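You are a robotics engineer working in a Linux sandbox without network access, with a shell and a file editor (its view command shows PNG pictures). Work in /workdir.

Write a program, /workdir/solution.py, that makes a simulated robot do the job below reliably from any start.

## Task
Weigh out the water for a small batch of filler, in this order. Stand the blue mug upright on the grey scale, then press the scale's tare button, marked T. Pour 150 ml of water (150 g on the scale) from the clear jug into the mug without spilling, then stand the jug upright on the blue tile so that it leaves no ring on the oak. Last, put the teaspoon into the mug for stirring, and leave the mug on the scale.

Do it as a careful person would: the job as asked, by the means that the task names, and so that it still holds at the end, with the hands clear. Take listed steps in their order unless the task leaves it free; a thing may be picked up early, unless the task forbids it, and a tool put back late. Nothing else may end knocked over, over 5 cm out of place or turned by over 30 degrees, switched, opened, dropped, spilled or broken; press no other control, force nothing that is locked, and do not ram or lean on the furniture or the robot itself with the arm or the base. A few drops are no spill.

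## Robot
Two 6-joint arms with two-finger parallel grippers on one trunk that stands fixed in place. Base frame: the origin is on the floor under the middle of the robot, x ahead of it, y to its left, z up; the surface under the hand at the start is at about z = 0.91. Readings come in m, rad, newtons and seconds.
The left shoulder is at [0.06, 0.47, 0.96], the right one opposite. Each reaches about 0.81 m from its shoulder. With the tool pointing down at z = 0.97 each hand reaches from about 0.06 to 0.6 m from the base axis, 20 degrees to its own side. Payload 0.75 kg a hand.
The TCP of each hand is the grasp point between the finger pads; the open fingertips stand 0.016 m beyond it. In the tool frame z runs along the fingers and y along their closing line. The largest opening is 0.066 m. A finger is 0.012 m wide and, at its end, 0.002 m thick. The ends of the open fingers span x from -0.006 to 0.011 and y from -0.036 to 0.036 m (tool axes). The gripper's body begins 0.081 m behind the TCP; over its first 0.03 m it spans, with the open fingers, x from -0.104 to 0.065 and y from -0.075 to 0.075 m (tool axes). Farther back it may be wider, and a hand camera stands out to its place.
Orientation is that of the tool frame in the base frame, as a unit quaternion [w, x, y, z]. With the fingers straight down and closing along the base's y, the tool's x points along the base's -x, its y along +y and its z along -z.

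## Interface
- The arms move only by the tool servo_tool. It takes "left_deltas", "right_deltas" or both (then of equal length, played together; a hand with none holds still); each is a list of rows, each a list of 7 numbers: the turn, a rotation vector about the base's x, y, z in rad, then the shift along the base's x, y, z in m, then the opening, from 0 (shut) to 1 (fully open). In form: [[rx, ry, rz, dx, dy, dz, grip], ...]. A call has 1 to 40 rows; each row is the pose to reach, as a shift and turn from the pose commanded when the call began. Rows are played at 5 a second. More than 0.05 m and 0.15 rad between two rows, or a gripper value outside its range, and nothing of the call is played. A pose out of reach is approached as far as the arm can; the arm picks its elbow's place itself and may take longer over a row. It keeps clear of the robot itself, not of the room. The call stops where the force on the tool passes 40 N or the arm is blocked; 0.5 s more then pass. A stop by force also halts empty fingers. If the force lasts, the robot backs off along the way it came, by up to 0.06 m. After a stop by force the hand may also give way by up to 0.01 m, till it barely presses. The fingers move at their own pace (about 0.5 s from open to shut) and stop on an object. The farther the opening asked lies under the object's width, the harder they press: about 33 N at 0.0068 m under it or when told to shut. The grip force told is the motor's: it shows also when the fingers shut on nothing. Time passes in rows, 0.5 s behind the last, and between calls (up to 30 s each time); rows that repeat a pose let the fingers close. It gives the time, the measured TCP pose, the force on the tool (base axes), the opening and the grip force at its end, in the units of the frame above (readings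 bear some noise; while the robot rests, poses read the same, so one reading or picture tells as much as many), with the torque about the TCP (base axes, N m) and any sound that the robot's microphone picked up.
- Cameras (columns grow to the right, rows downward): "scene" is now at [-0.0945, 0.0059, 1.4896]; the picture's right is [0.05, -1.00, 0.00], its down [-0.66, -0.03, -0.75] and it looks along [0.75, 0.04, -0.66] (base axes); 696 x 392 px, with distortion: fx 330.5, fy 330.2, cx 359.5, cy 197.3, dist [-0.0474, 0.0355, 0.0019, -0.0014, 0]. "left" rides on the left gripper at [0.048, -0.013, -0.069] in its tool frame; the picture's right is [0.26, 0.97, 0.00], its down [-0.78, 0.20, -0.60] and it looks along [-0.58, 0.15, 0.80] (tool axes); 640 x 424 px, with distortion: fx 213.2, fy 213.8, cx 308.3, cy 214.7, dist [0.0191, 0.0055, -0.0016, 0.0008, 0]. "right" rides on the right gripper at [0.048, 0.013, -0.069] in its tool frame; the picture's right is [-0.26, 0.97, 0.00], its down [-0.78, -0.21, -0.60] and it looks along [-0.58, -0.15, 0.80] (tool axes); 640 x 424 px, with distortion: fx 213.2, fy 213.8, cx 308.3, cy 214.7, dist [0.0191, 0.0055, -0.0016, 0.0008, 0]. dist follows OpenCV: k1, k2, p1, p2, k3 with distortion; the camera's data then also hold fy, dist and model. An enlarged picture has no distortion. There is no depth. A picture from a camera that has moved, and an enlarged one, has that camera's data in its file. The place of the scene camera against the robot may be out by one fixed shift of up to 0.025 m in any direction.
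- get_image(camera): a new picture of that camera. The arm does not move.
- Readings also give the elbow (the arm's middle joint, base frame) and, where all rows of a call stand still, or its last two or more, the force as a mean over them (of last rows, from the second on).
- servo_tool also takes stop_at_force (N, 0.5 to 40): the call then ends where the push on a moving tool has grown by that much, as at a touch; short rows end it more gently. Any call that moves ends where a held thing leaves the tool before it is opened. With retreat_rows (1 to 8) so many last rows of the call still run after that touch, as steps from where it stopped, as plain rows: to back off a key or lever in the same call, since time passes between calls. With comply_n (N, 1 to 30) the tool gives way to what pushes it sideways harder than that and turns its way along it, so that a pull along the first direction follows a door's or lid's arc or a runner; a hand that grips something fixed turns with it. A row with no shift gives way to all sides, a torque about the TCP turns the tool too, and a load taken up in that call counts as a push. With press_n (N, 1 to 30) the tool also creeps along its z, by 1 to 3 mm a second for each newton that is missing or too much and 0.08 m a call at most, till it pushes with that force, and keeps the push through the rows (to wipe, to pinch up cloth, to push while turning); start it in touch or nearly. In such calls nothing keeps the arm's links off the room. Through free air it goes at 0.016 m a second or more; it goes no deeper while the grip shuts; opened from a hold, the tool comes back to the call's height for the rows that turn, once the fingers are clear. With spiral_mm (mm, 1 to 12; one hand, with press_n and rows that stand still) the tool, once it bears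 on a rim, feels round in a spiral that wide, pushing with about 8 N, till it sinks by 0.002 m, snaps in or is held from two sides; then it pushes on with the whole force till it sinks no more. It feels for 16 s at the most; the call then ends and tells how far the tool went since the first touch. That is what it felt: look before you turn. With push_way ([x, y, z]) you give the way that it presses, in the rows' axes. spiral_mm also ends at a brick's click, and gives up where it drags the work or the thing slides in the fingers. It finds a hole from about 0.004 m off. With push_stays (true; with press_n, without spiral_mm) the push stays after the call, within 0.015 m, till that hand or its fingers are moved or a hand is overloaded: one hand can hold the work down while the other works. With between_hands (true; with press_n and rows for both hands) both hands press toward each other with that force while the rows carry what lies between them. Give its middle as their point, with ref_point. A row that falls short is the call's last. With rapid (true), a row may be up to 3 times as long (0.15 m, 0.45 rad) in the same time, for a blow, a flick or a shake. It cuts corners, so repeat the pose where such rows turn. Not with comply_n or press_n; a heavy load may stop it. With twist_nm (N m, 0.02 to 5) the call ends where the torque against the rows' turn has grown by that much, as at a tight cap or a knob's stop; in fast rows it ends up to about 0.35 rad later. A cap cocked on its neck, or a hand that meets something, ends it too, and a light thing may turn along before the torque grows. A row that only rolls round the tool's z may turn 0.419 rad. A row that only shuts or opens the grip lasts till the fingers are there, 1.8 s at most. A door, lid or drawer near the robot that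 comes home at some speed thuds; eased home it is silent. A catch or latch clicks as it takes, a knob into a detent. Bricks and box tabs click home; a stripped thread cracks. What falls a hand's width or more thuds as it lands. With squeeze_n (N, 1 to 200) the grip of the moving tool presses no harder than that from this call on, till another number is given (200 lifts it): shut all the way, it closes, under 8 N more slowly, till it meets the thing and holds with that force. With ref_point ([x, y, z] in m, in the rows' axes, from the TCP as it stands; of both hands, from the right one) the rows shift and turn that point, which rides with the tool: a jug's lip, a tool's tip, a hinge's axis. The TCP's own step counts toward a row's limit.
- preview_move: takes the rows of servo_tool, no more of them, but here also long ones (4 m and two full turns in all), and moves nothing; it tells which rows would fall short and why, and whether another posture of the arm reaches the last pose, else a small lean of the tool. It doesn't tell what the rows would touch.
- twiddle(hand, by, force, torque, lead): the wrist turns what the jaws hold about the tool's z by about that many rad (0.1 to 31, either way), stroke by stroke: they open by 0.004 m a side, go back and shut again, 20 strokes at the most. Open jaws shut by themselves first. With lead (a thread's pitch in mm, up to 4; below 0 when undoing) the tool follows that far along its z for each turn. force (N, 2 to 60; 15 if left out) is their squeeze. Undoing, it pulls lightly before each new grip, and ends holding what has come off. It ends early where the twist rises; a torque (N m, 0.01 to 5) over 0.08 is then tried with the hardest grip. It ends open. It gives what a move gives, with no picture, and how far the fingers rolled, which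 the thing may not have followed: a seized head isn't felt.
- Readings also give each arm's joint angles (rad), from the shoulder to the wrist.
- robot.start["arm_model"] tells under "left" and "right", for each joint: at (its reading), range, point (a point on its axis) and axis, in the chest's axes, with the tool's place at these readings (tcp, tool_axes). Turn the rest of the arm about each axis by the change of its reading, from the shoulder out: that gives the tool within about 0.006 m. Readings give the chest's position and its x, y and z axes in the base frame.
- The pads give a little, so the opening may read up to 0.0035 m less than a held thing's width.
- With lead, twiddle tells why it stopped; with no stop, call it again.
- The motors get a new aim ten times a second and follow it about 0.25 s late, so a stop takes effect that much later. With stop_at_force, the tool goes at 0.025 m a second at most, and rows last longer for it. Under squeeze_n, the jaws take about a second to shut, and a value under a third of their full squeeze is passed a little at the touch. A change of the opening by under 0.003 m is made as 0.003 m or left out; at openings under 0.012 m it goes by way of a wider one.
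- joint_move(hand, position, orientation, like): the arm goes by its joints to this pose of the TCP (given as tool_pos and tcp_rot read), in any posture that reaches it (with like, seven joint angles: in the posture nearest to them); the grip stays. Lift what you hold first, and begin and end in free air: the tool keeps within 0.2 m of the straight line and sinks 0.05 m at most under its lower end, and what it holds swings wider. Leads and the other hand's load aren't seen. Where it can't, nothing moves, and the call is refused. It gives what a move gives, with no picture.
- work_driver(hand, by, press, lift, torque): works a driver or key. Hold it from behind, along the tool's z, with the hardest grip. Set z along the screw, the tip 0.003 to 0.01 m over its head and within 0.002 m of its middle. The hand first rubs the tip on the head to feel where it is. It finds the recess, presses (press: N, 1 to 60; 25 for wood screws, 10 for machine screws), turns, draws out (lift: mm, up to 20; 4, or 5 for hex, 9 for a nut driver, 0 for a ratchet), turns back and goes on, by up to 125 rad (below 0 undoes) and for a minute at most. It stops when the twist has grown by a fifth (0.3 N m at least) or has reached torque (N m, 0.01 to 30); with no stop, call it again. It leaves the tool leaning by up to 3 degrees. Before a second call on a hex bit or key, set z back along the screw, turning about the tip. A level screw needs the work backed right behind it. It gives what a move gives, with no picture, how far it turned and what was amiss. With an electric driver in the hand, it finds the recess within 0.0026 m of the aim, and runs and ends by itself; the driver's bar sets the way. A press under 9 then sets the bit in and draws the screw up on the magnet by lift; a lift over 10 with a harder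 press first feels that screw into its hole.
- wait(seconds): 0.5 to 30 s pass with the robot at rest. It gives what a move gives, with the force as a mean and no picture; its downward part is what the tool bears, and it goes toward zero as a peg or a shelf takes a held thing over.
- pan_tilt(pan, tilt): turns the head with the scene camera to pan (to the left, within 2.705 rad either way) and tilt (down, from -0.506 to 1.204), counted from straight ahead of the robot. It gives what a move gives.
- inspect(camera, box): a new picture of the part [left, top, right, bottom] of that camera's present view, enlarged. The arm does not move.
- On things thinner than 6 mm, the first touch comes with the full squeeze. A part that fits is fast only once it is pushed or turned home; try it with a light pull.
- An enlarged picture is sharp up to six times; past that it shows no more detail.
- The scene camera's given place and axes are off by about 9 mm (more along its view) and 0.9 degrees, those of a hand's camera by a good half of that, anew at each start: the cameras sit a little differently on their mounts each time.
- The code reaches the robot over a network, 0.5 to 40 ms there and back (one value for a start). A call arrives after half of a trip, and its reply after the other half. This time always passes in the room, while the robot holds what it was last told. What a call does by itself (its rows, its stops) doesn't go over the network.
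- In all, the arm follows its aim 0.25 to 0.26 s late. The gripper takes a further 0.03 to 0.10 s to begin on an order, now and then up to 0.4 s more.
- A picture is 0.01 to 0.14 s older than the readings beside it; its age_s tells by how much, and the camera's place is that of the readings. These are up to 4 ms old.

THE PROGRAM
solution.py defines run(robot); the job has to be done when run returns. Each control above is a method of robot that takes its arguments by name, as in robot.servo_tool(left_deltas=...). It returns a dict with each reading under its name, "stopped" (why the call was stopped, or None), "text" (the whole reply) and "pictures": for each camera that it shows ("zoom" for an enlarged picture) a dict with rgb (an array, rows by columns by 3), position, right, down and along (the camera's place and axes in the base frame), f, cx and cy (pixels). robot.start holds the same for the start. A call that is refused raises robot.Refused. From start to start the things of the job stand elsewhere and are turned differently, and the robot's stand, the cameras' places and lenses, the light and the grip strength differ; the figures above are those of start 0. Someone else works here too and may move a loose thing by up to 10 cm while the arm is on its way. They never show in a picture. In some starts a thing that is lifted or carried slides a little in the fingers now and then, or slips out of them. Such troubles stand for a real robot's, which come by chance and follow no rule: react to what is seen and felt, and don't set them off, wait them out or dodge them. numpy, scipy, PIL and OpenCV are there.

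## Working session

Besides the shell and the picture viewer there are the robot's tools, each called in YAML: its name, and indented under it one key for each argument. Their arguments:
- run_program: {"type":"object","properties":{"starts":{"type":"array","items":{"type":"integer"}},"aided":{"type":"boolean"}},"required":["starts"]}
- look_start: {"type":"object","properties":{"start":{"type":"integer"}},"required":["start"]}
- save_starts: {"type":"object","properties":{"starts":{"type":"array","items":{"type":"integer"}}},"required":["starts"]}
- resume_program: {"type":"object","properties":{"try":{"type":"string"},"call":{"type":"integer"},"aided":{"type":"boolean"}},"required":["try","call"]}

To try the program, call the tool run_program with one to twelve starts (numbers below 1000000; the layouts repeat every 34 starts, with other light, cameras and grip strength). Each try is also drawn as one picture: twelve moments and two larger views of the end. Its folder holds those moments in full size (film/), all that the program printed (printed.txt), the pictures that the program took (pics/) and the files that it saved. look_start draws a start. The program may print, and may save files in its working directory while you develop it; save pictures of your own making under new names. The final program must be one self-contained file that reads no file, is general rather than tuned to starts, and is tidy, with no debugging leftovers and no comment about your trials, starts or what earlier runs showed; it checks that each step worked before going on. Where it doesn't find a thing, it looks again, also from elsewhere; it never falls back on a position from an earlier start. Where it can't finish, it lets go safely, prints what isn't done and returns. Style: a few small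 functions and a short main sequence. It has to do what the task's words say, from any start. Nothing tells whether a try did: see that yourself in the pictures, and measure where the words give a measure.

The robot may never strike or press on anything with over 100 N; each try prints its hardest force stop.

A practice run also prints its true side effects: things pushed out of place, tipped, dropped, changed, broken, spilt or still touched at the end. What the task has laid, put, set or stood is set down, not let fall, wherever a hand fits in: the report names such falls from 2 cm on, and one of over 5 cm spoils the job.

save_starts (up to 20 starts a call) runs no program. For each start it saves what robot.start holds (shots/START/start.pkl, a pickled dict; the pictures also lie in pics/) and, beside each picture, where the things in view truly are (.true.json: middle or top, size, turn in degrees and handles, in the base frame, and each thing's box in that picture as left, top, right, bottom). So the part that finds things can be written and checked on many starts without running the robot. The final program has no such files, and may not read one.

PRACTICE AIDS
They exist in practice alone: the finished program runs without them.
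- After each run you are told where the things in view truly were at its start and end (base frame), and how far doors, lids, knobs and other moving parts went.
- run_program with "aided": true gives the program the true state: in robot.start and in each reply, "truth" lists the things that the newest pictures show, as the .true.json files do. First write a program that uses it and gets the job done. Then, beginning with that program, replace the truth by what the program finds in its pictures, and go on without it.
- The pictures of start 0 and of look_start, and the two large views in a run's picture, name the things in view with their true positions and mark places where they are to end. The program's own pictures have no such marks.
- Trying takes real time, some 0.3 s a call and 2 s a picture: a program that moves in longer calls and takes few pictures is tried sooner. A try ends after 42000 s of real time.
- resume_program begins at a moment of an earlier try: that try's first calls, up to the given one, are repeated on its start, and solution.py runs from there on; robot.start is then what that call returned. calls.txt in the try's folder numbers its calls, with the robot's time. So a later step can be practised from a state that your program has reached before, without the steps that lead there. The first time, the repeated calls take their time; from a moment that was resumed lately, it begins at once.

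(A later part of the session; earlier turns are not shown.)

```bash
cd /workdir; cat parts/p3.py parts/p4.py
```

```text
# -------------------------------------------------------------------------------------- the map

BLUENESS = dict(mug=(1.6, 9), scale=(0.25, 1.0), jug=(0.52, 1.2), tile=(0.7, 1.8), cup=(0.1, 0.7))
WORKTOP = (0.2, -0.56), (0.92, 0.5)


def hull_of(name, pose, more=0.004):
    """Points that enclose a thing."""
    if name in RADIUS:
        points = np.vstack([arc(RADIUS[name] + more, z, 16) for z in (0, HEIGHT[name] + more)])
    else:
        points = grid(*[(-k - more, k + more) for k in HALF[name]], (0, HEIGHT[name]))
    return put(pose, points)


def lies_on(name, pose, points, inset=0.0):
    return (np.abs(put(inv(pose), points)[..., :2]) < np.array(HALF[name]) - inset).all(-1)


def without(things, *names):
    return {name: pose for name, pose in things.items() if name not in names}


def likeness(view, name):
    """For each pixel, from 0 to 1, how much it looks like the thing and not like oak."""
    if name == 'spoon':
        light = view.colour[..., 0]
        fine = np.abs(light - cv2.GaussianBlur(light, (0, 0), view.focal[0] / 300))
        return np.clip(cv2.GaussianBlur(fine, (0, 0), view.focal[0] / 500) / 0.08, 0, 1)
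    blue = view.colour[..., 1] - view.oak
    low, high = BLUENESS[name]
    return np.clip(np.minimum((blue - low) / 0.3 + 0.5, (high - blue) / 0.3 + 0.5), 0, 1)


def scan(view, name, spots):
    """The few likeliest poses of a thing among these spots of the table, with their scores."""
    image = (2 * likeness(view, name) - 1) * (view.mask == 0)
    inside, beside = patch_of(name)
    if len(spots):
        spots = spots[view.sample(image, view.project(spots + inside.mean(0) * [0, 0, 1]))[:, 0] > -0.2]
    if not len(spots):
        return []
    if name in RADIUS:
        yaws = heading((view.camera[:3, 3] - spots).T)[None]
    else:
        yaws = np.arange(0, TURN if name == 'spoon' else np.pi, 0.09)[:, None].repeat(len(spots), 1)
    weights = np.r_[np.full(len(inside), 0.5 / len(inside)), np.full(len(beside), -0.5 / len(beside))]
    turned = (np.vstack([inside, beside]) @ Rotation.from_rotvec(row[:, None] * [0, 0, -1]).as_matrix() for row in yaws)
    votes = (view.sample(image, view.project(spots[:, None] + points)) * weights for points in turned)
    scores = np.array([(vote + (name == 'tile') * 1.5 * np.minimum(vote, 0)).sum(1) for vote in votes])
    found, floor = [], max(0.2, scores.max() - 0.2)
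    while scores.max() > floor and len(found) < 3:
        row, k = np.unravel_index(scores.argmax(), scores.shape)
        found.append((scores.max(), shift(*spots[k]) @ rot('z', yaws[row, k]) @ shift(-0.048 * (name == 'spoon'))))
        scores[:, size(spots - spots[k]) < 0.06] = 0
    return found


def slide(view, name, pose):
    """Move a rough pose over the table to where its edges agree best with the picture."""
    steps = grid(np.arange(-18, 19), np.arange(-9, 10), *[[0]] * 4) * 0.0035
    poses = [pose @ rot('z', turn) for turn in ([0] if name in RADIUS else np.arange(-3, 4) * 0.045)]
    edges = np.vstack([edges_of(name, turned, view.camera, False) + steps[:, None] for turned in poses])
    row, k = divmod(view.agreement(*view.trace(edges), 2).argmax(), len(steps))
    return nudge(poses[row], steps[k])


def spin(views, name, pose, bonus=0.0):
    """Turn a pose on the spot until handle or display lies where the pictures show it; bonus favours staying."""
    poses = [pose @ rot('z', turn) for turn in np.arange(0, TURN, np.pi if name == 'scale' else 0.05)]
    count = 2 * len(HANDLE[name]) if name in HANDLE else sum(map(len, SCALE_FACE))
    scores = sum(view.agreement(*view.trace(np.array([edges_of(name, turned, view.camera)[-count:] for turned in poses])),
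                                1.2, 0.22) for view in views)
    scores[0] += bonus
    return poses[scores.argmax()]


def refine(view, name, pose, spread, reaches, handle=True):
    """Fit a thing's pose, free within spread, to the picture. Gives it with the share of matching edges."""
    def model(x, _):
        return view.camera, edges_of(name, nudge(pose, x), view.camera, handle)

    step, share, *_ = fit_edges([view], model, np.array(spread) + 1e-6, reaches)
    return nudge(pose, step), share


def locate(view, name, pose, lift=0.0):
    """From a rough pose of a thing on the table to the exact one, with the share of matching edges."""
    spread = [0.02, 0.02, lift, 0, 0, 0.2]
    pose, share = refine(view, name, slide(view, name, pose), spread, [10, 8, 6, 4, 3, 2] if lift else [4, 3, 2], False)
    if name in ('scale', *HANDLE):
        pose, share = refine(view, name, spin([view], name, pose), spread, [3, 2, 2])
    return pose, share


def match(view, name, pose):
    """The share of a thing's edges that the picture shows at this pose; None if too few are in sight."""
    if view.shows(view.project(edges_of(name, pose, view.camera)[:, :3])).sum() < 30:
        return None
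    return refine(view, name, pose, [0.001] * 3 + [0, 0, 0.02], [3, 2])[1]


def strayed(view, name, pose, share):
    """True if the picture shows a thing a little way off, and clearly better than with this share at this pose."""
    found, better = locate(view, name, pose)
    return better > max(share + 0.12, 0.4) and size((found - pose)[:2, 3]) > 0.009


# The display's digits 0 to 9 and its g, as bitmaps of 26 rows by 16 columns.
GLYPHS = np.unpackbits(np.frombuffer(bytes.fromhex(
    '07e00ff81ffc1e3c3c1e3c1e3c1e3c1e3c1e3c1e3c1e3c1e3c1e3c1e3c1e3c1e1e3c1ffc0ff807f0000000000000000000000000'
    '03e00fe01fe03fe039e001e001e001e001e001e001e001e001e001e001e001e003e03ffe3fff3ffe000000000000000000000000'
    '07f01ffc1ffc3e3e3c1e181e001e003e007c00fc01f803f007c00f801f003e003e007ffe7fff7ffe000000000000000000000000'
    '0ff01ff83ffc7c3e783e001e003e003c03f803f003f801fc003e001e781e781e7e3e3ffe1ffc0ff0000000000000000000000000'
    '007c00fc01fc01fc03fc03fc073c0f3c0e3c1c3c3c3c383c787c7fff7fff7fff003c003c003c0038000000000000000000000000'
    '1ffc3ffe3ffe3e003c003c003c003ff83ffc3ffe3e3e001f001f000f001f7c1e3e3e3ffe1ffc07f0000000000000000000000000'
    '03f00ff81ffc1f3e3e1c3c003c003ce07ff87ffc7e3e7c1e7c1e3c1f3c1e3c1e1e3e1ffe0ffc07f0000000000000000000000000'
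    '3ffe7ffe3ffe001e001e003c0078007800f000f001e001e003c003c007c007800780078007800700000000000000000000000000'
    '07f01ffc3ffc3e3e3c1e3c1e3c1e3e3e0ffc0ff81ffc3e3e3c1e7c1f7c1f7c1f3c1e3ffe1ffc0ff8000000000000000000000000'
    '07f01ff81ffc3e3e3c1e7c1e7c1e7c1e3c1f3e3f3fff1fff0fde001e001e1c1e3e3c3ffc1ff80fe0000000000000000000000000'
    '000000000000000000001fce3ffe3e7e7c3e781e781e781e781e781e781e781e7c3e3ffe3ffe0f9e001e001e3c3e3ffc1ff80ff0'
), np.uint8)).reshape(11, 26, 16).astype(np.float32)


def display_corners(scale, more=0.0):
    return put(scale, DISPLAY + grid((-0.026 - more, 0.026 + more), (-0.008 - more, 0.008 + more), [0]))


def read_display(view, scale):
    """The share of the display's ink that the best reading explains, and that reading in grams."""
    grey, readings = cv2.GaussianBlur(view.rgb.mean(2, dtype=np.float32) + 1, (0, 0), 0.5), []
    glyphs = [cv2.GaussianBlur(glyph, (0, 0), 0.7, borderType=cv2.BORDER_CONSTANT) for glyph in GLYPHS]
    for count, cell in ((1, 0.000757), (2, 0.000757), (3, 0.000695)):
        spots = grid(20.5 - np.arange(42), np.arange(92) - 45.5, [0])[:, [1, 0, 2]] * cell + DISPLAY
        face = view.sample(grey, view.project(put(scale, spots)).reshape(42, 92, 2))
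        ink = 1 - face / cv2.morphologyEx(face, cv2.MORPH_CLOSE, np.ones((9, 9)))
        ink /= np.percentile(ink[8:-8, 8:-8], 96) + 1e-3
        gains = np.array([2 * cv2.matchTemplate(ink, glyph, cv2.TM_CCORR) - np.sum(glyph ** 2) for glyph in glyphs])
        first = 25 - 8 * count
        digits = np.array([gains[:10, :, first + 16 * k:][..., :17] for k in range(count)])
        gain = digits.max(1).sum(0) + gains[10, :, first + 16 * count + 9:][:, :17]
        row, column = np.unravel_index(gain.argmax(), gain.shape)
        share = gain.max() / (np.sum(ink[row:row + 26, column:column + 76] ** 2) + 1)
        readings.append((share, int(''.join(map(str, digits[:, :, row, column].argmax(1))))))
    return max(readings)


class Table:
    """The places of the things, as the head camera sees them, and the state of the work."""

    def __init__(self, robot):
        self.robot, self.things, self.views, self.arms = robot, {}, {}, []
        self.correction, self.wide = np.eye(4), None
        self.wet, self.blind, self.grams = False, False, 0

    def face(self):
        self.robot.pan_tilt(pan=0.0, tilt=0.75)
        self.wide = View(self.robot.get_image(camera='scene')['pictures']['scene'])
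        self.wide.camera = self.correction @ self.wide.camera
        self.wide.find_oak()

    def zoom(self, points, name=None, finest=950):
        """An enlarged picture of these points, in which all that may cover the named thing is masked."""
        view = View(self.robot.inspect(camera='scene', box=self.wide.box_round(points))['pictures']['zoom'], finest)
        view.camera, view.oak = self.correction @ view.camera, self.wide.oak
        for other, pose in without(self.things, name).items():
            if name and other in RADIUS and size(pose[:2, 3]) < size(points.mean(0)[:2]) + 0.1:
                view.hide(hull_of(other, pose))
        for arm in self.arms:
            view.hide_balls(arm.balls())
            if name and arm.load not in (None, name):
                view.hide(hull_of(arm.load, arm.pose() @ arm.hold))
        return view

    def search(self, name, eye):
        """Look for a thing all over the table, with the head or a hand as the eye; True if it was found."""
        overview = eye.zoom(grid(*zip(*WORKTOP), [TABLE, TABLE + 0.1]), name)
        spots = grid(*[np.arange(*span, 0.005 if name == 'spoon' else 0.008) for span in zip(*WORKTOP)], [TABLE])
        spots = spots[overview.shows(overview.project(spots + [0, 0, HEIGHT[name] / 2]))]
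        rivals = {other: pose for other, pose in without(self.things, name).items()
                  if BASE.get(name) != other and BASE.get(other) != name}
        for other, pose in rivals.items():
            overview.hide(hull_of(other, pose))
        if BASE.get(name) in self.things:
            spots[lies_on(BASE[name], self.things[BASE[name]], spots), 2] += HEIGHT[BASE[name]]
        found = []
        for score, rough in scan(overview, name, spots):
            view = eye.zoom(hull_of(name, rough, 0.05 if name in HANDLE else 0.02), name)
            pose, share = locate(view, name, rough, 0 if self.views else 0.03)
            if share > (0.6 if name == 'cup' else 0.36) and clearance(np.r_[pose[:3, 3], 0.01][None], rivals) > 0:
                found.append((score + share, pose, view))
        if found:
            _, self.things[name], view = max(found, key=lambda entry: entry[0])
            if eye is self:
                self.views.setdefault(name, view)
        return bool(found)

    def update(self, name):
        """Find a thing again near where it was; True if it is there."""
        pose = self.things[name]
        view = self.zoom(hull_of(name, pose, 0.05 if name in HANDLE else 0.02), name)
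        if match(view, name, pose) is None:
            return True
        pose, share = refine(view, name, pose, [0.004, 0.004, 0, 0, 0, 0.04], [5, 3, 2, 2])
        elsewhere = locate(view, name, pose)
        if elsewhere[1] > share + 0.1:
            pose, share = elsewhere
        if share > 0.36:
            self.things[name] = pose
        return share > 0.36

    def level(self):
        """Correct the head camera's height and tilt so that the things have their known sizes."""
        names = [name for name in self.views if name not in ('cup', 'spoon')]
        views, pivot = [self.views[name] for name in names], shift(0.55, 0, TABLE)
        lift = np.mean([self.things[name][2, 3] for name in names]) - TABLE

        def change(x):
            return nudge(pivot, np.r_[0, 0, x[0] - lift, x[1:3], 0]) @ inv(pivot)

        def placed(x, i):
            return shift(*x[3 + 3 * i:5 + 3 * i], -lift) @ self.things[names[i]] @ rot('z', x[5 + 3 * i])

        def model(x, i):
            camera = change(x) @ views[i].camera
            return camera, edges_of(names[i], placed(x, i), camera)

        x = fit_edges(views, model, [0.02, 0.015, 0.015] + [0.03, 0.03, 0.1] * len(names), [4, 3, 2, 2])[0]
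        self.things.update({name: placed(x, i) for i, name in enumerate(names)})
        self.correction = change(x) @ self.correction
        for view in views + [self.wide]:
            view.camera = change(x) @ view.camera


# ------------------------------------------------------------------------------------- the arms
# The joints are: turn and lean of the shoulder, bend of the elbow, and twist, bend and roll of the wrist.

SHOULDER = dict(left=np.array([0.06, 0.47, 0.96]), right=np.array([0.06, -0.47, 0.96]))
UPPER_ARM, FOREARM, HAND = 0.3058, 0.3, 0.1997
LOWEST, HIGHEST = np.array([[-1.9, -1.3, 0.0, -2.6, 0.15, -3.0], [1.9, 1.38, 2.6, 2.6, 2.17, 3.0]])
REACH = 0.6
FRICTION = np.array([0.003, 0.013, 0.009, 0.004, 0.004, 0.003])
STIFFNESS = np.array([80, 80, 80, 40, 40, 40])
WIDEST = 0.066
TIP = shift(0.0025, 0, 0.016)
GRIPPER = np.array([[0, y, -0.098, 0.024] for y in (-0.055, -0.02, 0.02, 0.055)]
                   + [[0.048, y, -0.075, 0.019] for y in (-0.013, 0.013)]
                   + [[-0.045, 0, -0.11, 0.03], [-0.08, 0, -0.112, 0.036], [0, 0, -0.14, 0.04], [0, 0, -0.2, 0.045]])
FINGER = np.array([[0.0025, 0.002, 0.011, 0.006], [0.0025, 0.005, -0.005, 0.01], [0.0025, 0.009, -0.028, 0.016],
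                   [0.0025, 0.012, -0.058, 0.022]])
# Upright solids: middle along the thing's x, half length, half width, rounding, top.
SOLIDS = dict(mug=[(0, 0, 0, 0.039, 0.095), (0.055, 0.015, 0, 0.008, 0.085)],
              jug=[(0, 0, 0, 0.042, 0.12), (0.06, 0.018, 0, 0.007, 0.11)], cup=[(0, 0, 0, 0.046, 0.115)],
              scale=[(0, 0.065, 0.09, 0.02, 0.019)], tile=[(0, 0.075, 0.0375, 0, 0.008)],
              spoon=[(0, 0.06, 0, 0.013, 0.013)], trunk=[(0, 0, 0.05, 0.15, 0.8)])


def links(side, joints):
    """The poses of elbow, wrist and tool."""
    turn, lean, bend, twist, tip, roll = joints
    elbow = shift(*SHOULDER[side]) @ rot('z', turn) @ rot('y', lean) @ shift(z=UPPER_ARM)
    wrist = elbow @ rot('y', bend) @ shift(z=FOREARM)
    return elbow, wrist, wrist @ rot('z', twist) @ rot('y', tip) @ rot('z', roll) @ shift(z=HAND)


def wrist_of(side, pose):
    return put(pose, [0, 0, -HAND]) - SHOULDER[side]


def solve(side, pose, reach=UPPER_ARM + FOREARM):
    """The joints for a pose of the tool, or for the nearest that keeps the wrist within reach."""
    wrist = wrist_of(side, pose)
    stretch = min(size(wrist), reach) ** 2 - UPPER_ARM ** 2 - FOREARM ** 2
    bend = np.arccos(np.clip(stretch / (2 * UPPER_ARM * FOREARM), -1, 1))
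    lean = heading([wrist[2], size(wrist[:2])]) - heading([UPPER_ARM + FOREARM * np.cos(bend), FOREARM * np.sin(bend)])
    rest = (rot('z', heading(wrist)) @ rot('y', lean + bend)).T @ pose
    return np.array([heading(wrist), lean, bend, heading(rest[:, 2]), np.arccos(np.clip(rest[2, 2], -1, 1)),
                     heading([-rest[2, 0], rest[2, 1]])])


def levers(side, joints):
    """The Jacobian of the tool's pose."""
    elbow, wrist, pose = links(side, joints)
    axes = np.array([[0, 0, 1], elbow[:3, 1], elbow[:3, 1], wrist[:3, 2], (wrist @ rot('z', joints[3]))[:3, 1], pose[:3, 2]])
    arms = pose[:3, 3] - np.array([SHOULDER[side]] * 2 + [elbow[:3, 3]] + [wrist[:3, 3]] * 3)
    return np.vstack([np.cross(axes, arms).T, axes.T])


def tool(point, azimuth, pitch, roll=0.0):
    """The tool with its fingertips at a point, pitched down; unrolled, its camera is underneath."""
    return shift(*point) @ rot('z', azimuth) @ rot('y', np.pi / 2 + pitch) @ rot('z', roll) @ inv(TIP)


def between(start, end, step=0.02, turn=0.08):
    """Poses on the straight way from start to end."""
    way = gap(start, end)
    count = int(max(size(way[:3]) / step, size(way[3:]) / turn)) + 1
    return [nudge(start, way * (k + 1) / count) for k in range(count)]


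def finger_edges(opening):
    lines = []
    for side in (-1, 1):
        def spot(across, back, out=0.0):
            return [0.0025 + across, side * (opening / 2 + out + 0.041 * back), 0.016 - back]

        lines += [np.linspace(spot(-0.0057, 0.003), spot(-0.017, 0.05), 14), np.linspace(spot(-0.003, 0), spot(0.003, 0), 6),
                  np.linspace(spot(0.006, 0.004, 0.0022), spot(0.0146, 0.04, 0.0127), 12)]
        lines += [np.linspace(spot(k * 0.001, 0.024), spot(k * 0.0072, 0.048), 7) for k in (-1, 1)]
    return curves(*lines)


def clearance(balls, things):
    """The least distance from balls (x, y, z, radius) to the things."""
    least = np.inf
    for name, pose in things.items():
        x, y, z = ((balls[:, :3] - pose[:3, 3]) @ pose[:3, :3]).T
        for middle, length, width, rounding, top in SOLIDS[name]:
            aside = np.hypot(np.maximum(np.abs(x - middle) - length, 0), np.maximum(np.abs(y) - width, 0)) - rounding
            outside = np.hypot(np.maximum(aside, 0), np.maximum(z - top, 0))
            least = min(least, (outside + np.minimum(np.maximum(aside, z - top), 0) - balls[:, 3]).min())
    return least


class Drift:
    """How far a hand's true pose in the map lies from its reading: a Gaussian process over the joints."""
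    SPREAD = np.r_[0.015, 0.025, 0.025, 0.035, 0.035, 0.045, 0.022, 0.016, 0.008, 0.002, 0.002, 0.002]

    def __init__(self, side):
        self.side, self.seen, self.weights, self.gram = side, [], None, None

    def causes(self, joints):
        """What joint offsets, a shift of the map and a shift of the tool would do to the pose."""
        shifts = np.vstack([np.c_[np.eye(3), links(self.side, joints)[2][:3, :3]], np.zeros((3, 6))])
        return np.c_[levers(self.side, joints), shifts] * self.SPREAD

    def kernel(self, joints, others):
        causes, local = self.causes(joints), np.diag([0.004] * 3 + [0.009] * 3) ** 2
        return np.hstack([causes @ theirs.T + local * np.exp(-size(joints - other) ** 2) for other, theirs, *_ in others])

    def add(self, joints, error, covariance):
        self.seen.append((joints, self.causes(joints), error, covariance))
        self.gram = np.vstack([self.kernel(entry[0], self.seen) for entry in self.seen])
        self.gram += block_diag(*[entry[3] for entry in self.seen])
        self.weights = np.linalg.solve(self.gram, np.concatenate([entry[2] for entry in self.seen]))

    def mean(self, joints):
        return self.kernel(joints, self.seen) @ self.weights if self.seen else np.zeros(6)

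    def covariance(self, joints):
        prior = self.kernel(joints, [(joints, self.causes(joints))]) + np.diag([0.0015] * 3 + [0.005] * 3) ** 2
        if not self.seen:
            return prior
        shared = self.kernel(joints, self.seen)
        return prior - shared @ np.linalg.solve(self.gram, shared.T)


def find_mount(view, opening):
    """Where a hand's camera truly sits on the tool, from the fingers in its picture."""
    edges, steps = finger_edges(opening), grid(*[np.arange(-9, 10) * 0.001] * 3, *[[0]] * 3)
    rough = steps[view.agreement(*view.trace(edges - steps[:, None])).argmax()]
    step, share, *_ = fit_edges([view], lambda x, _: (nudge(view.camera, x), edges), [0.004] * 3 + [0.002] * 3,
                                [5, 3, 2, 2], rough)
    return nudge(view.camera, step) if share > 0.5 else view.camera


def map_edges(things, camera):
    """The edges of the mapped things that a camera can see."""
    parts = []
    for name, pose in things.items():
        edges = edges_of(name, pose, camera)
        for other in RADIUS.keys() & things.keys() - {name}:
            edges[hidden_by(other, things[other], edges[:, :3], camera[:3, 3], 0.003), 2] = 10
        parts.append(edges)
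    return np.vstack(parts)


def register(views, things, pivot, covariance):
    """Move the things as one, turning about the pivot, until they match the pictures.

    Gives that motion, its covariance, and the number of edge points that match.
    """
    random, root, elite = np.random.default_rng(0), np.linalg.cholesky(covariance), np.zeros((1, 6))
    for count, width, blur in ((4000, 1.1, 4), (2000, 0.3, 3), (1500, 0.15, 2), (1000, 0.07, 1.2)):
        tries = np.vstack([elite, random.choice(elite, count) + width * random.normal(size=(count, 6))])
        steps, scores = tries @ root.T, -0.002 * size(tries) ** 2
        for view in views:
            edges = map_edges(things, view.camera)
            edges = edges[(edges[:, 2] < 5) & (put(inv(view.camera), edges[:, :3])[:, 2] > 0.03)][::2]
            if len(edges):
                local = np.c_[edges[:, :3] - pivot, edges[:, 3:]].reshape(-1, 3)
                edges = (local @ Rotation.from_rotvec(-steps[:, 3:]).as_matrix()).reshape(len(tries), -1, 6)
                edges[..., :3] += pivot + steps[:, None, :3]
                scores += view.agreement(*view.trace(edges), blur)
        elite = tries[np.argsort(-scores)[:count // 100]]

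    def motion(x):
        return nudge(shift(*pivot), root @ x) @ shift(*-pivot)

    def model(x, i):
        camera = inv(motion(x)) @ views[i].camera
        return camera, map_edges(things, camera)

    x, share, matches, left = fit_edges(views, model, [2.0] * 6, [4, 3, 3, 2, 2], elite[0])
    return motion(x), root @ left @ root.T, matches * (share > 0.3)
```

```bash
cd /workdir; cat parts/p5.py parts/p6.py
```

```text
def skin(name):
    """Points all over a thing, in its own frame."""
    if name == 'spoon':
        return np.vstack([SPOON_BOWL[::3], SPOON_SIDE[::3] * [1, 0, 1]])
    foot, top = WALL[name]
    rings = [arc(foot + (top - foot) * k + 0.001, HEIGHT[name] * k, 17) for k in np.linspace(0, 1, 9)]
    return np.vstack(rings + [HANDLE[name][::2] * [1.07, 1, 1]])


SKIN = {name: skin(name) for name in ('mug', 'jug', 'spoon')}


class Arm:
    """One arm. Its poses are true poses in the map; it makes up for its own drift, sag and friction."""

    def __init__(self, robot, side, table):
        self.robot, self.side, self.table, self.reply = robot, side, table, robot.start
        self.sent = self.reading()
        self.goal, self.sag, self.slack = solve(side, self.sent), np.zeros(6), np.zeros(6)
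        self.drift, self.offset = Drift(side), np.zeros(6)
        self.opening, self.load, self.hold = self.width(), None, np.eye(4)
        self.home, self.wide = None, View(robot.start['pictures'][side])
        self.wide.camera = inv(self.sent) @ self.wide.camera
        self.mount = find_mount(self.wide, self.opening)
        table.arms.append(self)

    def other(self):
        return next(arm for arm in self.table.arms if arm is not self)

    def width(self):
        return self.reply[self.side + '_grip_width']

    def reading(self):
        pose = shift(*self.reply[self.side + '_tool_pos'])
        pose[:3, :3] = Rotation.from_quat(np.roll(self.reply[self.side + '_tcp_rot'], -1)).as_matrix()
        return pose

    def pose(self, joints=None):
        joints = solve(self.side, self.reading()) if joints is None else joints
        return nudge(links(self.side, joints)[2], self.drift.mean(joints))

    def joints_for(self, pose):
        rough = solve(self.side, nudge(pose, -self.offset), REACH)
        return solve(self.side, nudge(pose, -self.drift.mean(rough)), REACH)

    def balls(self, pose=None, opening=None):
        """Balls that enclose the fingers (the first eight), the hand and the forearm."""
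        pose, opening = self.pose() if pose is None else pose, self.width() if opening is None else opening
        fingers = FINGER + [0, opening / 2, 0, 0]
        local = np.vstack([fingers, fingers * [1, -1, 1, 1], GRIPPER])
        elbow, wrist, _ = links(self.side, solve(self.side, pose))
        forearm = np.c_[np.linspace(wrist[:3, 3], elbow[:3, 3], 7)[1:], np.full(6, 0.04)]
        return np.vstack([np.c_[put(pose, local[:, :3]), local[:, 3]], forearm])

    def ease(self, poses):
        """How far these poses lie within the arm's reach and its joints' limits, a radian counting as 0.1 m."""
        poses = [nudge(pose, -self.offset) for pose in poses]
        joints = np.array([solve(self.side, pose, REACH) for pose in poses])
        spare = REACH - max(size(wrist_of(self.side, pose)) for pose in poses)
        limits = np.c_[np.delete((joints - LOWEST) * [1, 1, 1, 1, 2.5, 1], 2, 1), HIGHEST - joints]
        return min(max(spare - 0.01, min(spare, spare / 3)), 0.1 * limits.min())

    def room(self, poses, things, opening, touched=(), load=None, hold=None):
        """The least margin over these poses, up to 0.035 m. Fingers and load may meet what is touched."""
        least = min(self.ease(poses), 0.035)
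        if least < -0.01:
            return least
        balls = np.array([self.balls(pose, opening) for pose in poses])
        ends, rest = balls[:, :8].reshape(-1, 4), balls[:, 8:].reshape(-1, 4)
        if load:
            points = np.vstack([put(pose @ hold, SKIN[load]) for pose in poses])
            ends = np.vstack([ends, np.c_[points, np.zeros(len(points))]])
        low = rest if 'table' in touched else np.vstack([ends, rest])
        things = dict(without(things, load), trunk=flat(-0.05, 0, 0))
        return min(least, clearance(rest, things), clearance(ends, without(things, *touched)),
                   (low[:, 2] - low[:, 3]).min() - TABLE)

    def play(self, goals, push=0.0, stops=2):
        """Move through these joint positions, bearing down with push newtons.

        Near full stretch friction alone can trip the force limit; there the move goes on after so many stops.
        """
        aims, lift = [self.sent], WEIGHT.get(self.load, 0) - push
        for goal in goals:
            self.slack, self.goal = np.clip(self.slack + 4 * (goal - self.goal), -FRICTION, FRICTION), goal
            lead = self.sag + self.slack + lift * levers(self.side, goal)[2] / STIFFNESS
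            joints = np.clip(goal + lead, LOWEST - 0.03, HIGHEST + 0.02)
            aims += between(aims[-1], links(self.side, joints)[2], 0.045, 0.14)
        for first in range(1, len(aims), 40):
            part = aims[first:first + 40]
            rows = [np.r_[np.roll(gap(self.sent, aim), 3), min(1, self.opening / WIDEST)].tolist() for aim in part]
            self.reply, self.sent = self.robot.servo_tool(**{self.side + '_deltas': rows}), part[-1]
            stopped = self.reply['stopped'] or ('out of reach' if 'out of reach' in self.reply['text'] else '')
            if stopped:
                self.sent = self.reading()
                self.relax()
            if self.load and (self.width() < 0.001 or 'left the' in stopped):
                name, self.load = self.load, None
                raise Trouble(f'the {name} has slipped out of the {self.side} hand')
            if 'force' in stopped and stops and size(wrist_of(self.side, self.sent)) > REACH - 0.025:
                return self.play(goals[size(np.array(goals) - self.goal).argmin():], push, stops - 1)
            if stopped:
                raise Stopped(f'the {self.side} arm was {stopped}')

    def descend(self, pose, push=0.0):
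        """Come down from just above a pose until the hand or its load bears; a halt higher up may be mere friction."""
        self.follow([shift(z=0.014) @ pose], 0.006)
        try:
            halts = 0
            for height in np.arange(0.006, -0.036, -0.004):
                before = self.reading()[2, 3]
                self.play([self.joints_for(shift(z=height) @ pose)], stops=int(height > 0))
                halts = halts + 1 if before - self.reading()[2, 3] < 0.0012 else 0
                if height < 0 and halts > max(self.pose()[2, 3] - pose[2, 3], 0) / 0.003:
                    break
            if push:
                self.play([self.goal], push, 0)
        except Stopped:
            if self.pose()[2, 3] > pose[2, 3] + 0.01:
                raise

    def relax(self):
        """Take the place where the arm is as its goal."""
        self.goal, self.slack = solve(self.side, self.reading()), np.zeros(6)

    def settle(self, within=0.0015):
        """Work off what the soft joints still lack of their goal."""
        for _ in range(5):
            miss = gap(self.reading(), links(self.side, self.goal)[2])
            if size(miss[:3]) < within and size(miss[3:]) < 10 * within:
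                return
            lack = self.goal - solve(self.side, self.reading())
            onward = self.slack * np.sign(lack) > 0.8 * FRICTION
            self.sag = np.clip(self.sag + 0.9 * lack * (onward | (np.abs(lack) > FRICTION)), -0.09, 0.09)
            self.slack = np.where(np.abs(lack) > 0.002, np.sign(lack) * FRICTION, self.slack)
            self.play([self.goal])

    def follow(self, poses, step=0.015, within=0.0015):
        """Move on straight lines through these poses."""
        way = [self.pose(self.goal)]
        for pose in poses:
            way += between(way[-1], pose, step, 4 * step)
        self.play([self.joints_for(pose) for pose in way[1:]])
        self.settle(within)

    def ways_to(self, target):
        """Ways to a pose, lower ones first. A vessel stays upright on them; the spoon rises away from the edge."""
        start = self.pose(self.goal)
        for slope, rise in product((0.8, 0) if self.load == 'spoon' else [0], (0, 0.004, 0.025, 0.05, 0.08, 0.12, 0.16)):
            ends, top = [], max(start[2, 3], target[2, 3]) + rise
            for pose in (start, target):
                lift = min(top - pose[2, 3], 0.02 * (rise > 0) + 2 * rise)
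                aside = target[:2, 3] - pose[:2, 3] if slope else SHOULDER[self.side][:2] - pose[:2, 3]
                ends.append(shift(*((slope or 0.35) * lift * aside / (size(aside) + 1e-9)), lift) @ pose)
            if self.load in RADIUS:
                across = between(*ends, 0.015, 0.06)
            else:
                first, last = (np.clip(self.joints_for(pose), LOWEST + 0.1, HIGHEST - 0.1) for pose in ends)
                count = int(max(np.abs(last - first)[:3].sum() / 0.07, np.abs(last - first).max() / 0.12)) + 2
                across = [self.pose(joints) for joints in np.linspace(first, last, count)]
            yield between(start, ends[0]) * (rise > 0) + across + between(ends[1], target)

    def travel(self, target, within=0.003):
        """Go to a pose by the lowest way that keeps clear of everything; a load needs less room below."""
        def room(poses):
            hold = self.hold @ shift(z=0.01)
            return self.room(poses, self.table.things, max(self.width(), self.opening), (), self.load, hold)

        enough = min(0.028, room([self.pose(self.goal)]), room([target])) - 0.004
        best = (-1, None)
        for way in self.ways_to(target):
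            goals = [self.joints_for(pose) for pose in way]
            if np.abs(np.diff([self.goal] + goals, axis=0)).max() < 0.5:
                best = max(best, (room(way), goals), key=lambda entry: entry[0])
            if best[0] > enough:
                break
        if best[0] < min(enough, 0.004):
            raise Trouble(f'the {self.side} arm has no clear way')
        self.play(best[1])
        self.settle(within)

    def grip(self, opening):
        self.opening = opening
        self.play([self.goal])

    def park(self):
        side = np.sign(SHOULDER[self.side][1])
        self.travel(tool([0.3, 0.52 * side, 1.175], 0.15 * side, 1.25), 0.02)

    def view(self, box=None, finest=1e4):
        """A picture from the hand's camera, or an enlarged part of it, with the fingers and the other arm masked."""
        if box is None:
            view = View(self.robot.get_image(camera=self.side)['pictures'][self.side])
        else:
            view = View(self.robot.inspect(camera=self.side, box=box)['pictures']['zoom'], finest)
        view.camera = self.mount
        for side, stretch in product((-1, 1), (((0, 0.005), (0.03, 0.017)), ((0.03, 0.017), (0.05, 0.04), (0.075, 0.05)))):
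            view.hide([[0.0025 + across * (0.007 + flare * back), side * (self.width() / 2 + out), 0.018 - back]
                       for back, thick in stretch for out, flare in ((-0.002, 0.25), (thick, 0.05)) for across in (-1, 1)])
        view.camera = self.pose() @ self.mount
        view.hide_balls(self.other().balls())
        return view

    def zoom(self, points, name=None, finest=450):
        self.wide.camera = self.pose() @ self.mount
        view = self.view(self.wide.box_round(points), finest)
        view.oak = self.wide.oak
        return view

    def look(self):
        """Find the hand's true pose from what its camera sees of the map. Gives the picture."""
        view, joints = self.view(), solve(self.side, self.reading())
        bare = view.mask.copy()
        if self.load:
            view.hide(hull_of(self.load, self.pose() @ self.hold, 0.006))
        motion, spread, matches = register([view], self.table.things, self.pose()[:3, 3], self.drift.covariance(joints))
        if matches >= 50:
            error = gap(self.reading(), inv(motion) @ self.pose())
            self.drift.add(joints, error, 16 * spread + np.diag([0.0008] * 3 + [0.003] * 3) ** 2)
            self.offset = self.drift.mean(joints) * [1, 1, 1, 0, 0, 0]
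        view.camera, view.mask, self.wide = self.pose() @ self.mount, bare, view
        view.find_oak()
        return view

    def track(self):
        """Find how the load truly sits in the hand, from its camera and the head's; it may have swung down."""
        own = self.look()
        pose, guess = self.pose(), self.pose() @ self.hold
        head, pivot = self.table.zoom(hull_of(self.load, guess, 0.05)), put(pose, [0, 0, 0.005])
        ray, hinge = (pivot - head.camera[:3, 3]) / size(pivot - head.camera[:3, 3]), pose[:3, 1]
        spread = block_diag(0.004 ** 2 * (np.eye(3) - 0.7 * np.outer(ray, ray)),
                            0.045 ** 2 * (np.eye(3) + 4 * np.outer(hinge, hinge)))
        down = hinge * np.sign(np.cross(guess[:3, 3] - pivot, [0, 0, -1]) @ hinge)
        most = 22
        for swing in (0, 0.25, 0.5):
            swung = nudge(shift(*pivot), np.r_[0, 0, 0, swing * down]) @ shift(*-pivot) @ guess
            motion, _, matches = register([head, own], {self.load: swung}, pivot, spread)
            if matches > most:
                most, self.hold = 1.15 * matches, inv(pose) @ motion @ swung


# ------------------------------------------------------------------------------------- planning
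# An option is a triple of margin (m of room and reach to spare), merit and plan.

def best(options, what):
    """The plan with the highest score among those that have a margin at all."""
    margin, _, plan = top(options)
    if margin < 0:
        raise Trouble(f'there is no way to {what}')
    return plan


def top(options):
    """The option with the highest score. Beyond 0.018 m more margin counts less."""
    return max((option for option in options if option[0] > 0.002), default=(-1, 0, None),
               key=lambda option: option[0] + option[1] - 0.5 * max(option[0] - 0.018, 0))


def grasps(name, kind):
    """Ways to hold a thing, in its own frame: (tool pose, opening to come with, merit)."""
    if kind == 'handle':
        # The fingers hold best where they cross the handle's upper corner.
        x, z, flattest = dict(mug=(0.067, 0.072, 0.6), jug=(0.077, 0.098, 0.3))[name]
        return [(tool((0.044, 0, z - (x - 0.044) * np.tan(pitch)), np.pi, pitch), 0.04, -0.004 - 0.14 * (pitch - 0.75) ** 2)
                for pitch in np.arange(flattest, 0.91, 0.15)]
    if kind == 'stem':
        return [(tool((-0.03, 0, 0.001), turn, pitch), 0.03, -0.02 * abs(pitch - 1.5))
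                for turn, pitch in grid((0, np.pi), (1.0, 1.2, 1.4, 1.57, 1.75))]
    return [(rot('z', angle) @ tool((0.0365, way * 0.011 / np.tan(pitch), HEIGHT[name] - 0.022), way * np.pi / 2, pitch),
             0.03, -0.2 * min(pitch - 1.25, 0) ** 2)
            for angle, way, pitch in grid(np.linspace(1.25, TURN - 1.25, 13), (-1, 1),
                                          (0.9, 1.05, 1.2, 1.45) if kind == 'rim' else [0.75])]


def backed(pose, distance):
    """The pose from which the tool comes in: back along its fingers and up."""
    way = np.array([0, 0, 1]) - pose[:3, 2]
    return shift(*(distance * way / size(way))) @ pose


def hover(pose):
    """The pose from which the hand's camera has a good look at what the tool is to meet."""
    return shift(z=0.012) @ pose @ shift(z=-0.095)


def outward(arm, pose):
    return heading(pose[:3, 3] - SHOULDER[arm.side])


def pick_room(arm, name, place, grasp, opening):
    pose, things = place @ grasp, {**arm.table.things, name: place}
    return arm.room([pose, backed(pose, 0.035), hover(pose), shift(z=0.028) @ pose], things, opening, (name, 'table'))


def grips(arms, name, kinds, uses):
    """Options to take a thing so that each use, which gives options for an arm and a hold, has room too."""
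    for arm, kind in product(arms, kinds):
        for grasp, opening, merit in grasps(name, kind):
            margin = pick_room(arm, name, arm.table.things[name], grasp, opening)
            for use in uses if margin > 0.002 else ():
                later, worth, _ = top(use(arm, inv(grasp)))
                margin, merit = min(margin, later), merit + worth
            yield margin, merit, (arm, grasp, opening)


def placings(arm, name, hold, places, support):
    """Options to stand a vessel at one of these places, each a pair of pose and merit."""
    things = arm.table.things
    start = arm.pose() if arm.load else things[name] @ inv(hold)
    for place, merit in places:
        pose = place @ inv(hold)
        sweep = abs(gap(start, pose)[5])
        if sweep < 2.6 and arm.ease([pose]) > 0.002:
            way = [start] + between(start, shift(z=0.03) @ pose, 0.2, 0.5)
            if np.abs(np.diff([solve(arm.side, pose) for pose in way], axis=0)).max() < 1.5:
                margin = arm.room([pose, shift(z=0.028) @ pose], things, 0.03, (support, 'table'), name, hold)
                yield min(margin, arm.ease(way[1:])), merit - 0.002 * sweep, place


def scale_places(arm, hold):
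    """Options to stand the mug on the scale: near its middle, in reach of both arms, the handle off the controls."""
    scale = arm.table.things['scale']

    def cost(spot, weight=0):
        left, right = (size((put(scale, spot) - SHOULDER[side])[:2]) for side in ('left', 'right'))
        return size(spot[:2] - [0, 0.012]) + 4 * max(left - 0.73, 0) + weight * max(right - 0.63, 0)

    def merit(place):
        off_controls = size(put(place, [0.07, 0, 0]) - np.array([BUTTON, DISPLAY])).min()
        return 0.2 * min(off_controls - 0.1, 0) - 0.15 * cost(place[:3, 3])

    spots = grid(np.arange(-6, 7) * 0.007, np.arange(-4, 8) * 0.007, [HEIGHT['scale']])
    spots = spots[size(spots - BUTTON) > 0.085]
    spots = {tuple(min(spots, key=lambda spot: cost(spot, weight))) for weight in (0, 3)}
    places = [shift(*spot) @ rot('z', yaw) for spot in spots for yaw in np.arange(0, TURN, TURN / 24)]
    return placings(arm, 'mug', hold, [(scale @ place, merit(place)) for place in places], 'scale')


def tile_places(arm, hold):
    """Options to stand the jug on the tile."""
    tile = arm.table.things['tile']
    places = [(flat(*put(tile, [along, 0, 0])[:2], outward(arm, tile) + np.pi + swing, TABLE + HEIGHT['tile']),
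               -0.3 * abs(along) - 0.005 * abs(swing)) for along, swing in grid(np.arange(-2, 3) * 0.012, np.arange(-5, 6) * 0.2)]
    return placings(arm, 'jug', hold, places, 'tile')


def handy_places(arm, name):
    """Places near a vessel's own where its handle is easy to take, with merits, the best first."""
    pose, places = arm.table.things[name], []
    grasp, opening, _ = grasps(name, 'handle')[0]
    for pull, aside, swing in grid((-0.025, 0, 0.03, 0.07, 0.12), (-0.03, 0, 0.03), np.arange(-6, 7) * 0.25):
        place = flat(*pose[:2, 3], outward(arm, pose) + np.pi, pose[2, 3]) @ shift(pull, aside) @ rot('z', swing)
        room = pick_room(arm, name, place, grasp, opening)
        if place[0, 3] > WORKTOP[0][0] + 0.07:
            places.append((place, max(room, -0.02) - 0.004 * abs(swing) - 0.1 * np.hypot(pull, aside)))
    return sorted(places, key=lambda entry: -entry[1])


def presses(arms, things):
    """Options to press the tare button with the lowest corner of the shut fingers."""
    button = things['scale'] @ shift(*BUTTON)
    for arm, swing, pitch, roll in product(arms, np.arange(-4, 5) * 0.3, np.arange(0.65, 1.6, 0.13), (0, -0.7, 0.7)):
        pose = tool(button[:3, 3], outward(arm, button) + swing, pitch, roll)
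        pose = pose @ shift(*(np.tanh(4 * pose[2, :2]) * [0.004, 0.002]))
        margin = arm.room([pose, backed(pose, 0.05)], things, 0, ('scale', 'table'))
        yield margin, 0.012 * pitch - 0.003 * abs(roll), (arm, pose)


def pouring(arm, way, lip, tilt):
    """The jug's pose, tilted toward the heading way over the part of its rim at the angle lip from its handle."""
    mug = arm.table.things['mug']
    toward = SHOULDER[arm.side][:2] - mug[:2, 3]
    aim = mug[:2, 3] + toward / size(toward) * np.clip(size(toward) - 0.78, 0, 0.007)
    back = np.interp(tilt, [0, 0.6, 0.85], [0.062, 0.017, 0.01])
    steep = max(tilt, 0.6)
    over = (0.016 + (RADIUS['mug'] - min(back, 0.017)) * np.cos(steep)) / np.sin(steep)
    return (flat(*aim, way, mug[2, 3] + HEIGHT['mug'] + over) @ shift(-back) @ rot('y', tilt)
            @ shift(-0.039, 0, -HEIGHT['jug']) @ rot('z', -lip))


def pour_poses(arm, way, lip, hold):
    return [pouring(arm, way, lip, tilt) @ inv(hold) for tilt in (0, 0.3, 0.6, 0.85, 1.1, 1.4)]


def apart(balls, others):
    return (size(balls[:, None, :3] - others[:, :3]) - balls[:, 3:] - others[:, 3]).min()


def swept(arm, hold, poses):
    """Balls round an arm and the jug in its hand, over these poses of the tool."""
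    jug = [np.c_[put(pose @ hold, grid([0], [0], (0.02, 0.06, 0.1))), np.full(3, 0.047)] for pose in poses]
    return np.vstack(jug + [arm.balls(pose, 0.01) for pose in poses])


def sight(things, camera, balls):
    """By how much, up to 0.015 m, the lines from a camera to the display pass the things and these balls."""
    points = np.linspace(display_corners(things['scale']), camera[:3, 3], 50).reshape(-1, 3)
    lines = np.c_[points, np.zeros(len(points))]
    return min(clearance(lines, without(things, 'scale', 'jug')), apart(lines, balls), 0.015)


def pours(arm, hold):
    """Options to pour from the jug: way, lip, and whether the head camera sees the display meanwhile."""
    things = arm.table.things
    for swing, lip in grid(np.arange(-6, 7) * 0.2, (-2.1, -1.85, -1.57, -1.3, 1.3, 1.57, 1.85, 2.1)):
        way = outward(arm, things['mug']) + swing + np.pi + lip
        poses = pour_poses(arm, way, lip, hold)
        if arm.ease(poses) > 0.002 and np.abs(np.diff([solve(arm.side, pose) for pose in poses], axis=0)).max() < 1.0:
            jug = np.vstack([put(pose @ hold, SKIN['jug']) for pose in poses])
            if clearance(np.c_[jug, np.zeros(len(jug))], dict(mug=things['mug'])) > 0.009:
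                seen = max(sight(things, arm.table.wide.camera, swept(arm, hold, poses[2:])), 0)
                merit = 2 * seen - 0.01 * abs(abs(lip) - 1.57) - 0.003 * abs(swing)
                yield arm.room(poses, things, 0.01, ('mug',), 'jug', hold), merit, (way, lip, seen > 0.005)


def lookouts(arm, busy):
    """Options to watch the scale's display with a free hand, clear of the balls that the other one sweeps."""
    things = arm.table.things
    display = things['scale'] @ shift(*DISPLAY)
    for swing, pitch, distance in grid(np.arange(-4, 5) * 0.3, (0.6, 0.8, 1.0, 1.2), (0.17, 0.22, 0.28)):
        pose = tool(display[:3, 3], outward(arm, display) + swing, pitch) @ shift(z=-distance)
        if arm.ease([pose]) > 0.002:
            margin = min(arm.room([pose], things, WIDEST), apart(arm.balls(pose, WIDEST), busy) - 0.02)
            yield margin, 3 * sight(things, pose @ arm.mount, busy) - 0.003 * abs(swing) - 0.01 * abs(pitch - 0.9), pose


def watched_pours(arm):
    """Options to pour from the jug as it is held: way, lip, and a lookout for the other hand where one is needed."""
    table = arm.table
    for margin, merit, (way, lip, seen) in pours(arm, arm.hold):
        if seen and not table.blind:
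            yield margin, merit + 0.05, (way, lip, None)
        elif margin > 0.002:
            busy = swept(arm, arm.hold, pour_poses(arm, way, lip, arm.hold) + [arm.pose()])
            room, worth, lookout = top(lookouts(arm.other(), busy))
            yield margin, merit + max(room + worth, 0) / 2, (way, lip, lookout)


def dips(arm, hold):
    """Options to hold the spoon upright in the mug, its bowl just over the bottom."""
    things = arm.table.things
    mug = things['mug']
    for swing, lean in grid(np.arange(-4, 5) * 0.25, (-0.24, -0.12, 0, 0.12, 0.24)):
        spoon = (flat(*mug[:2, 3], outward(arm, mug) + swing, mug[2, 3] + 0.055) @ rot('y', np.pi / 2 + lean)
                 @ rot('x', np.pi) @ shift(-0.03, 0, -0.008))
        pose = spoon @ inv(hold)
        poses = [pose, shift(z=0.05) @ pose, shift(z=0.11) @ pose, backed(pose, 0.05)]
        fingers = clearance(arm.balls(pose, 0.02)[:8], dict(mug=mug))
        margin = min(arm.room(poses, things, 0.02, ('mug', 'scale'), 'spoon', hold), fingers + 0.01)
        yield margin, -0.003 * abs(swing) - 0.01 * abs(lean), pose
```

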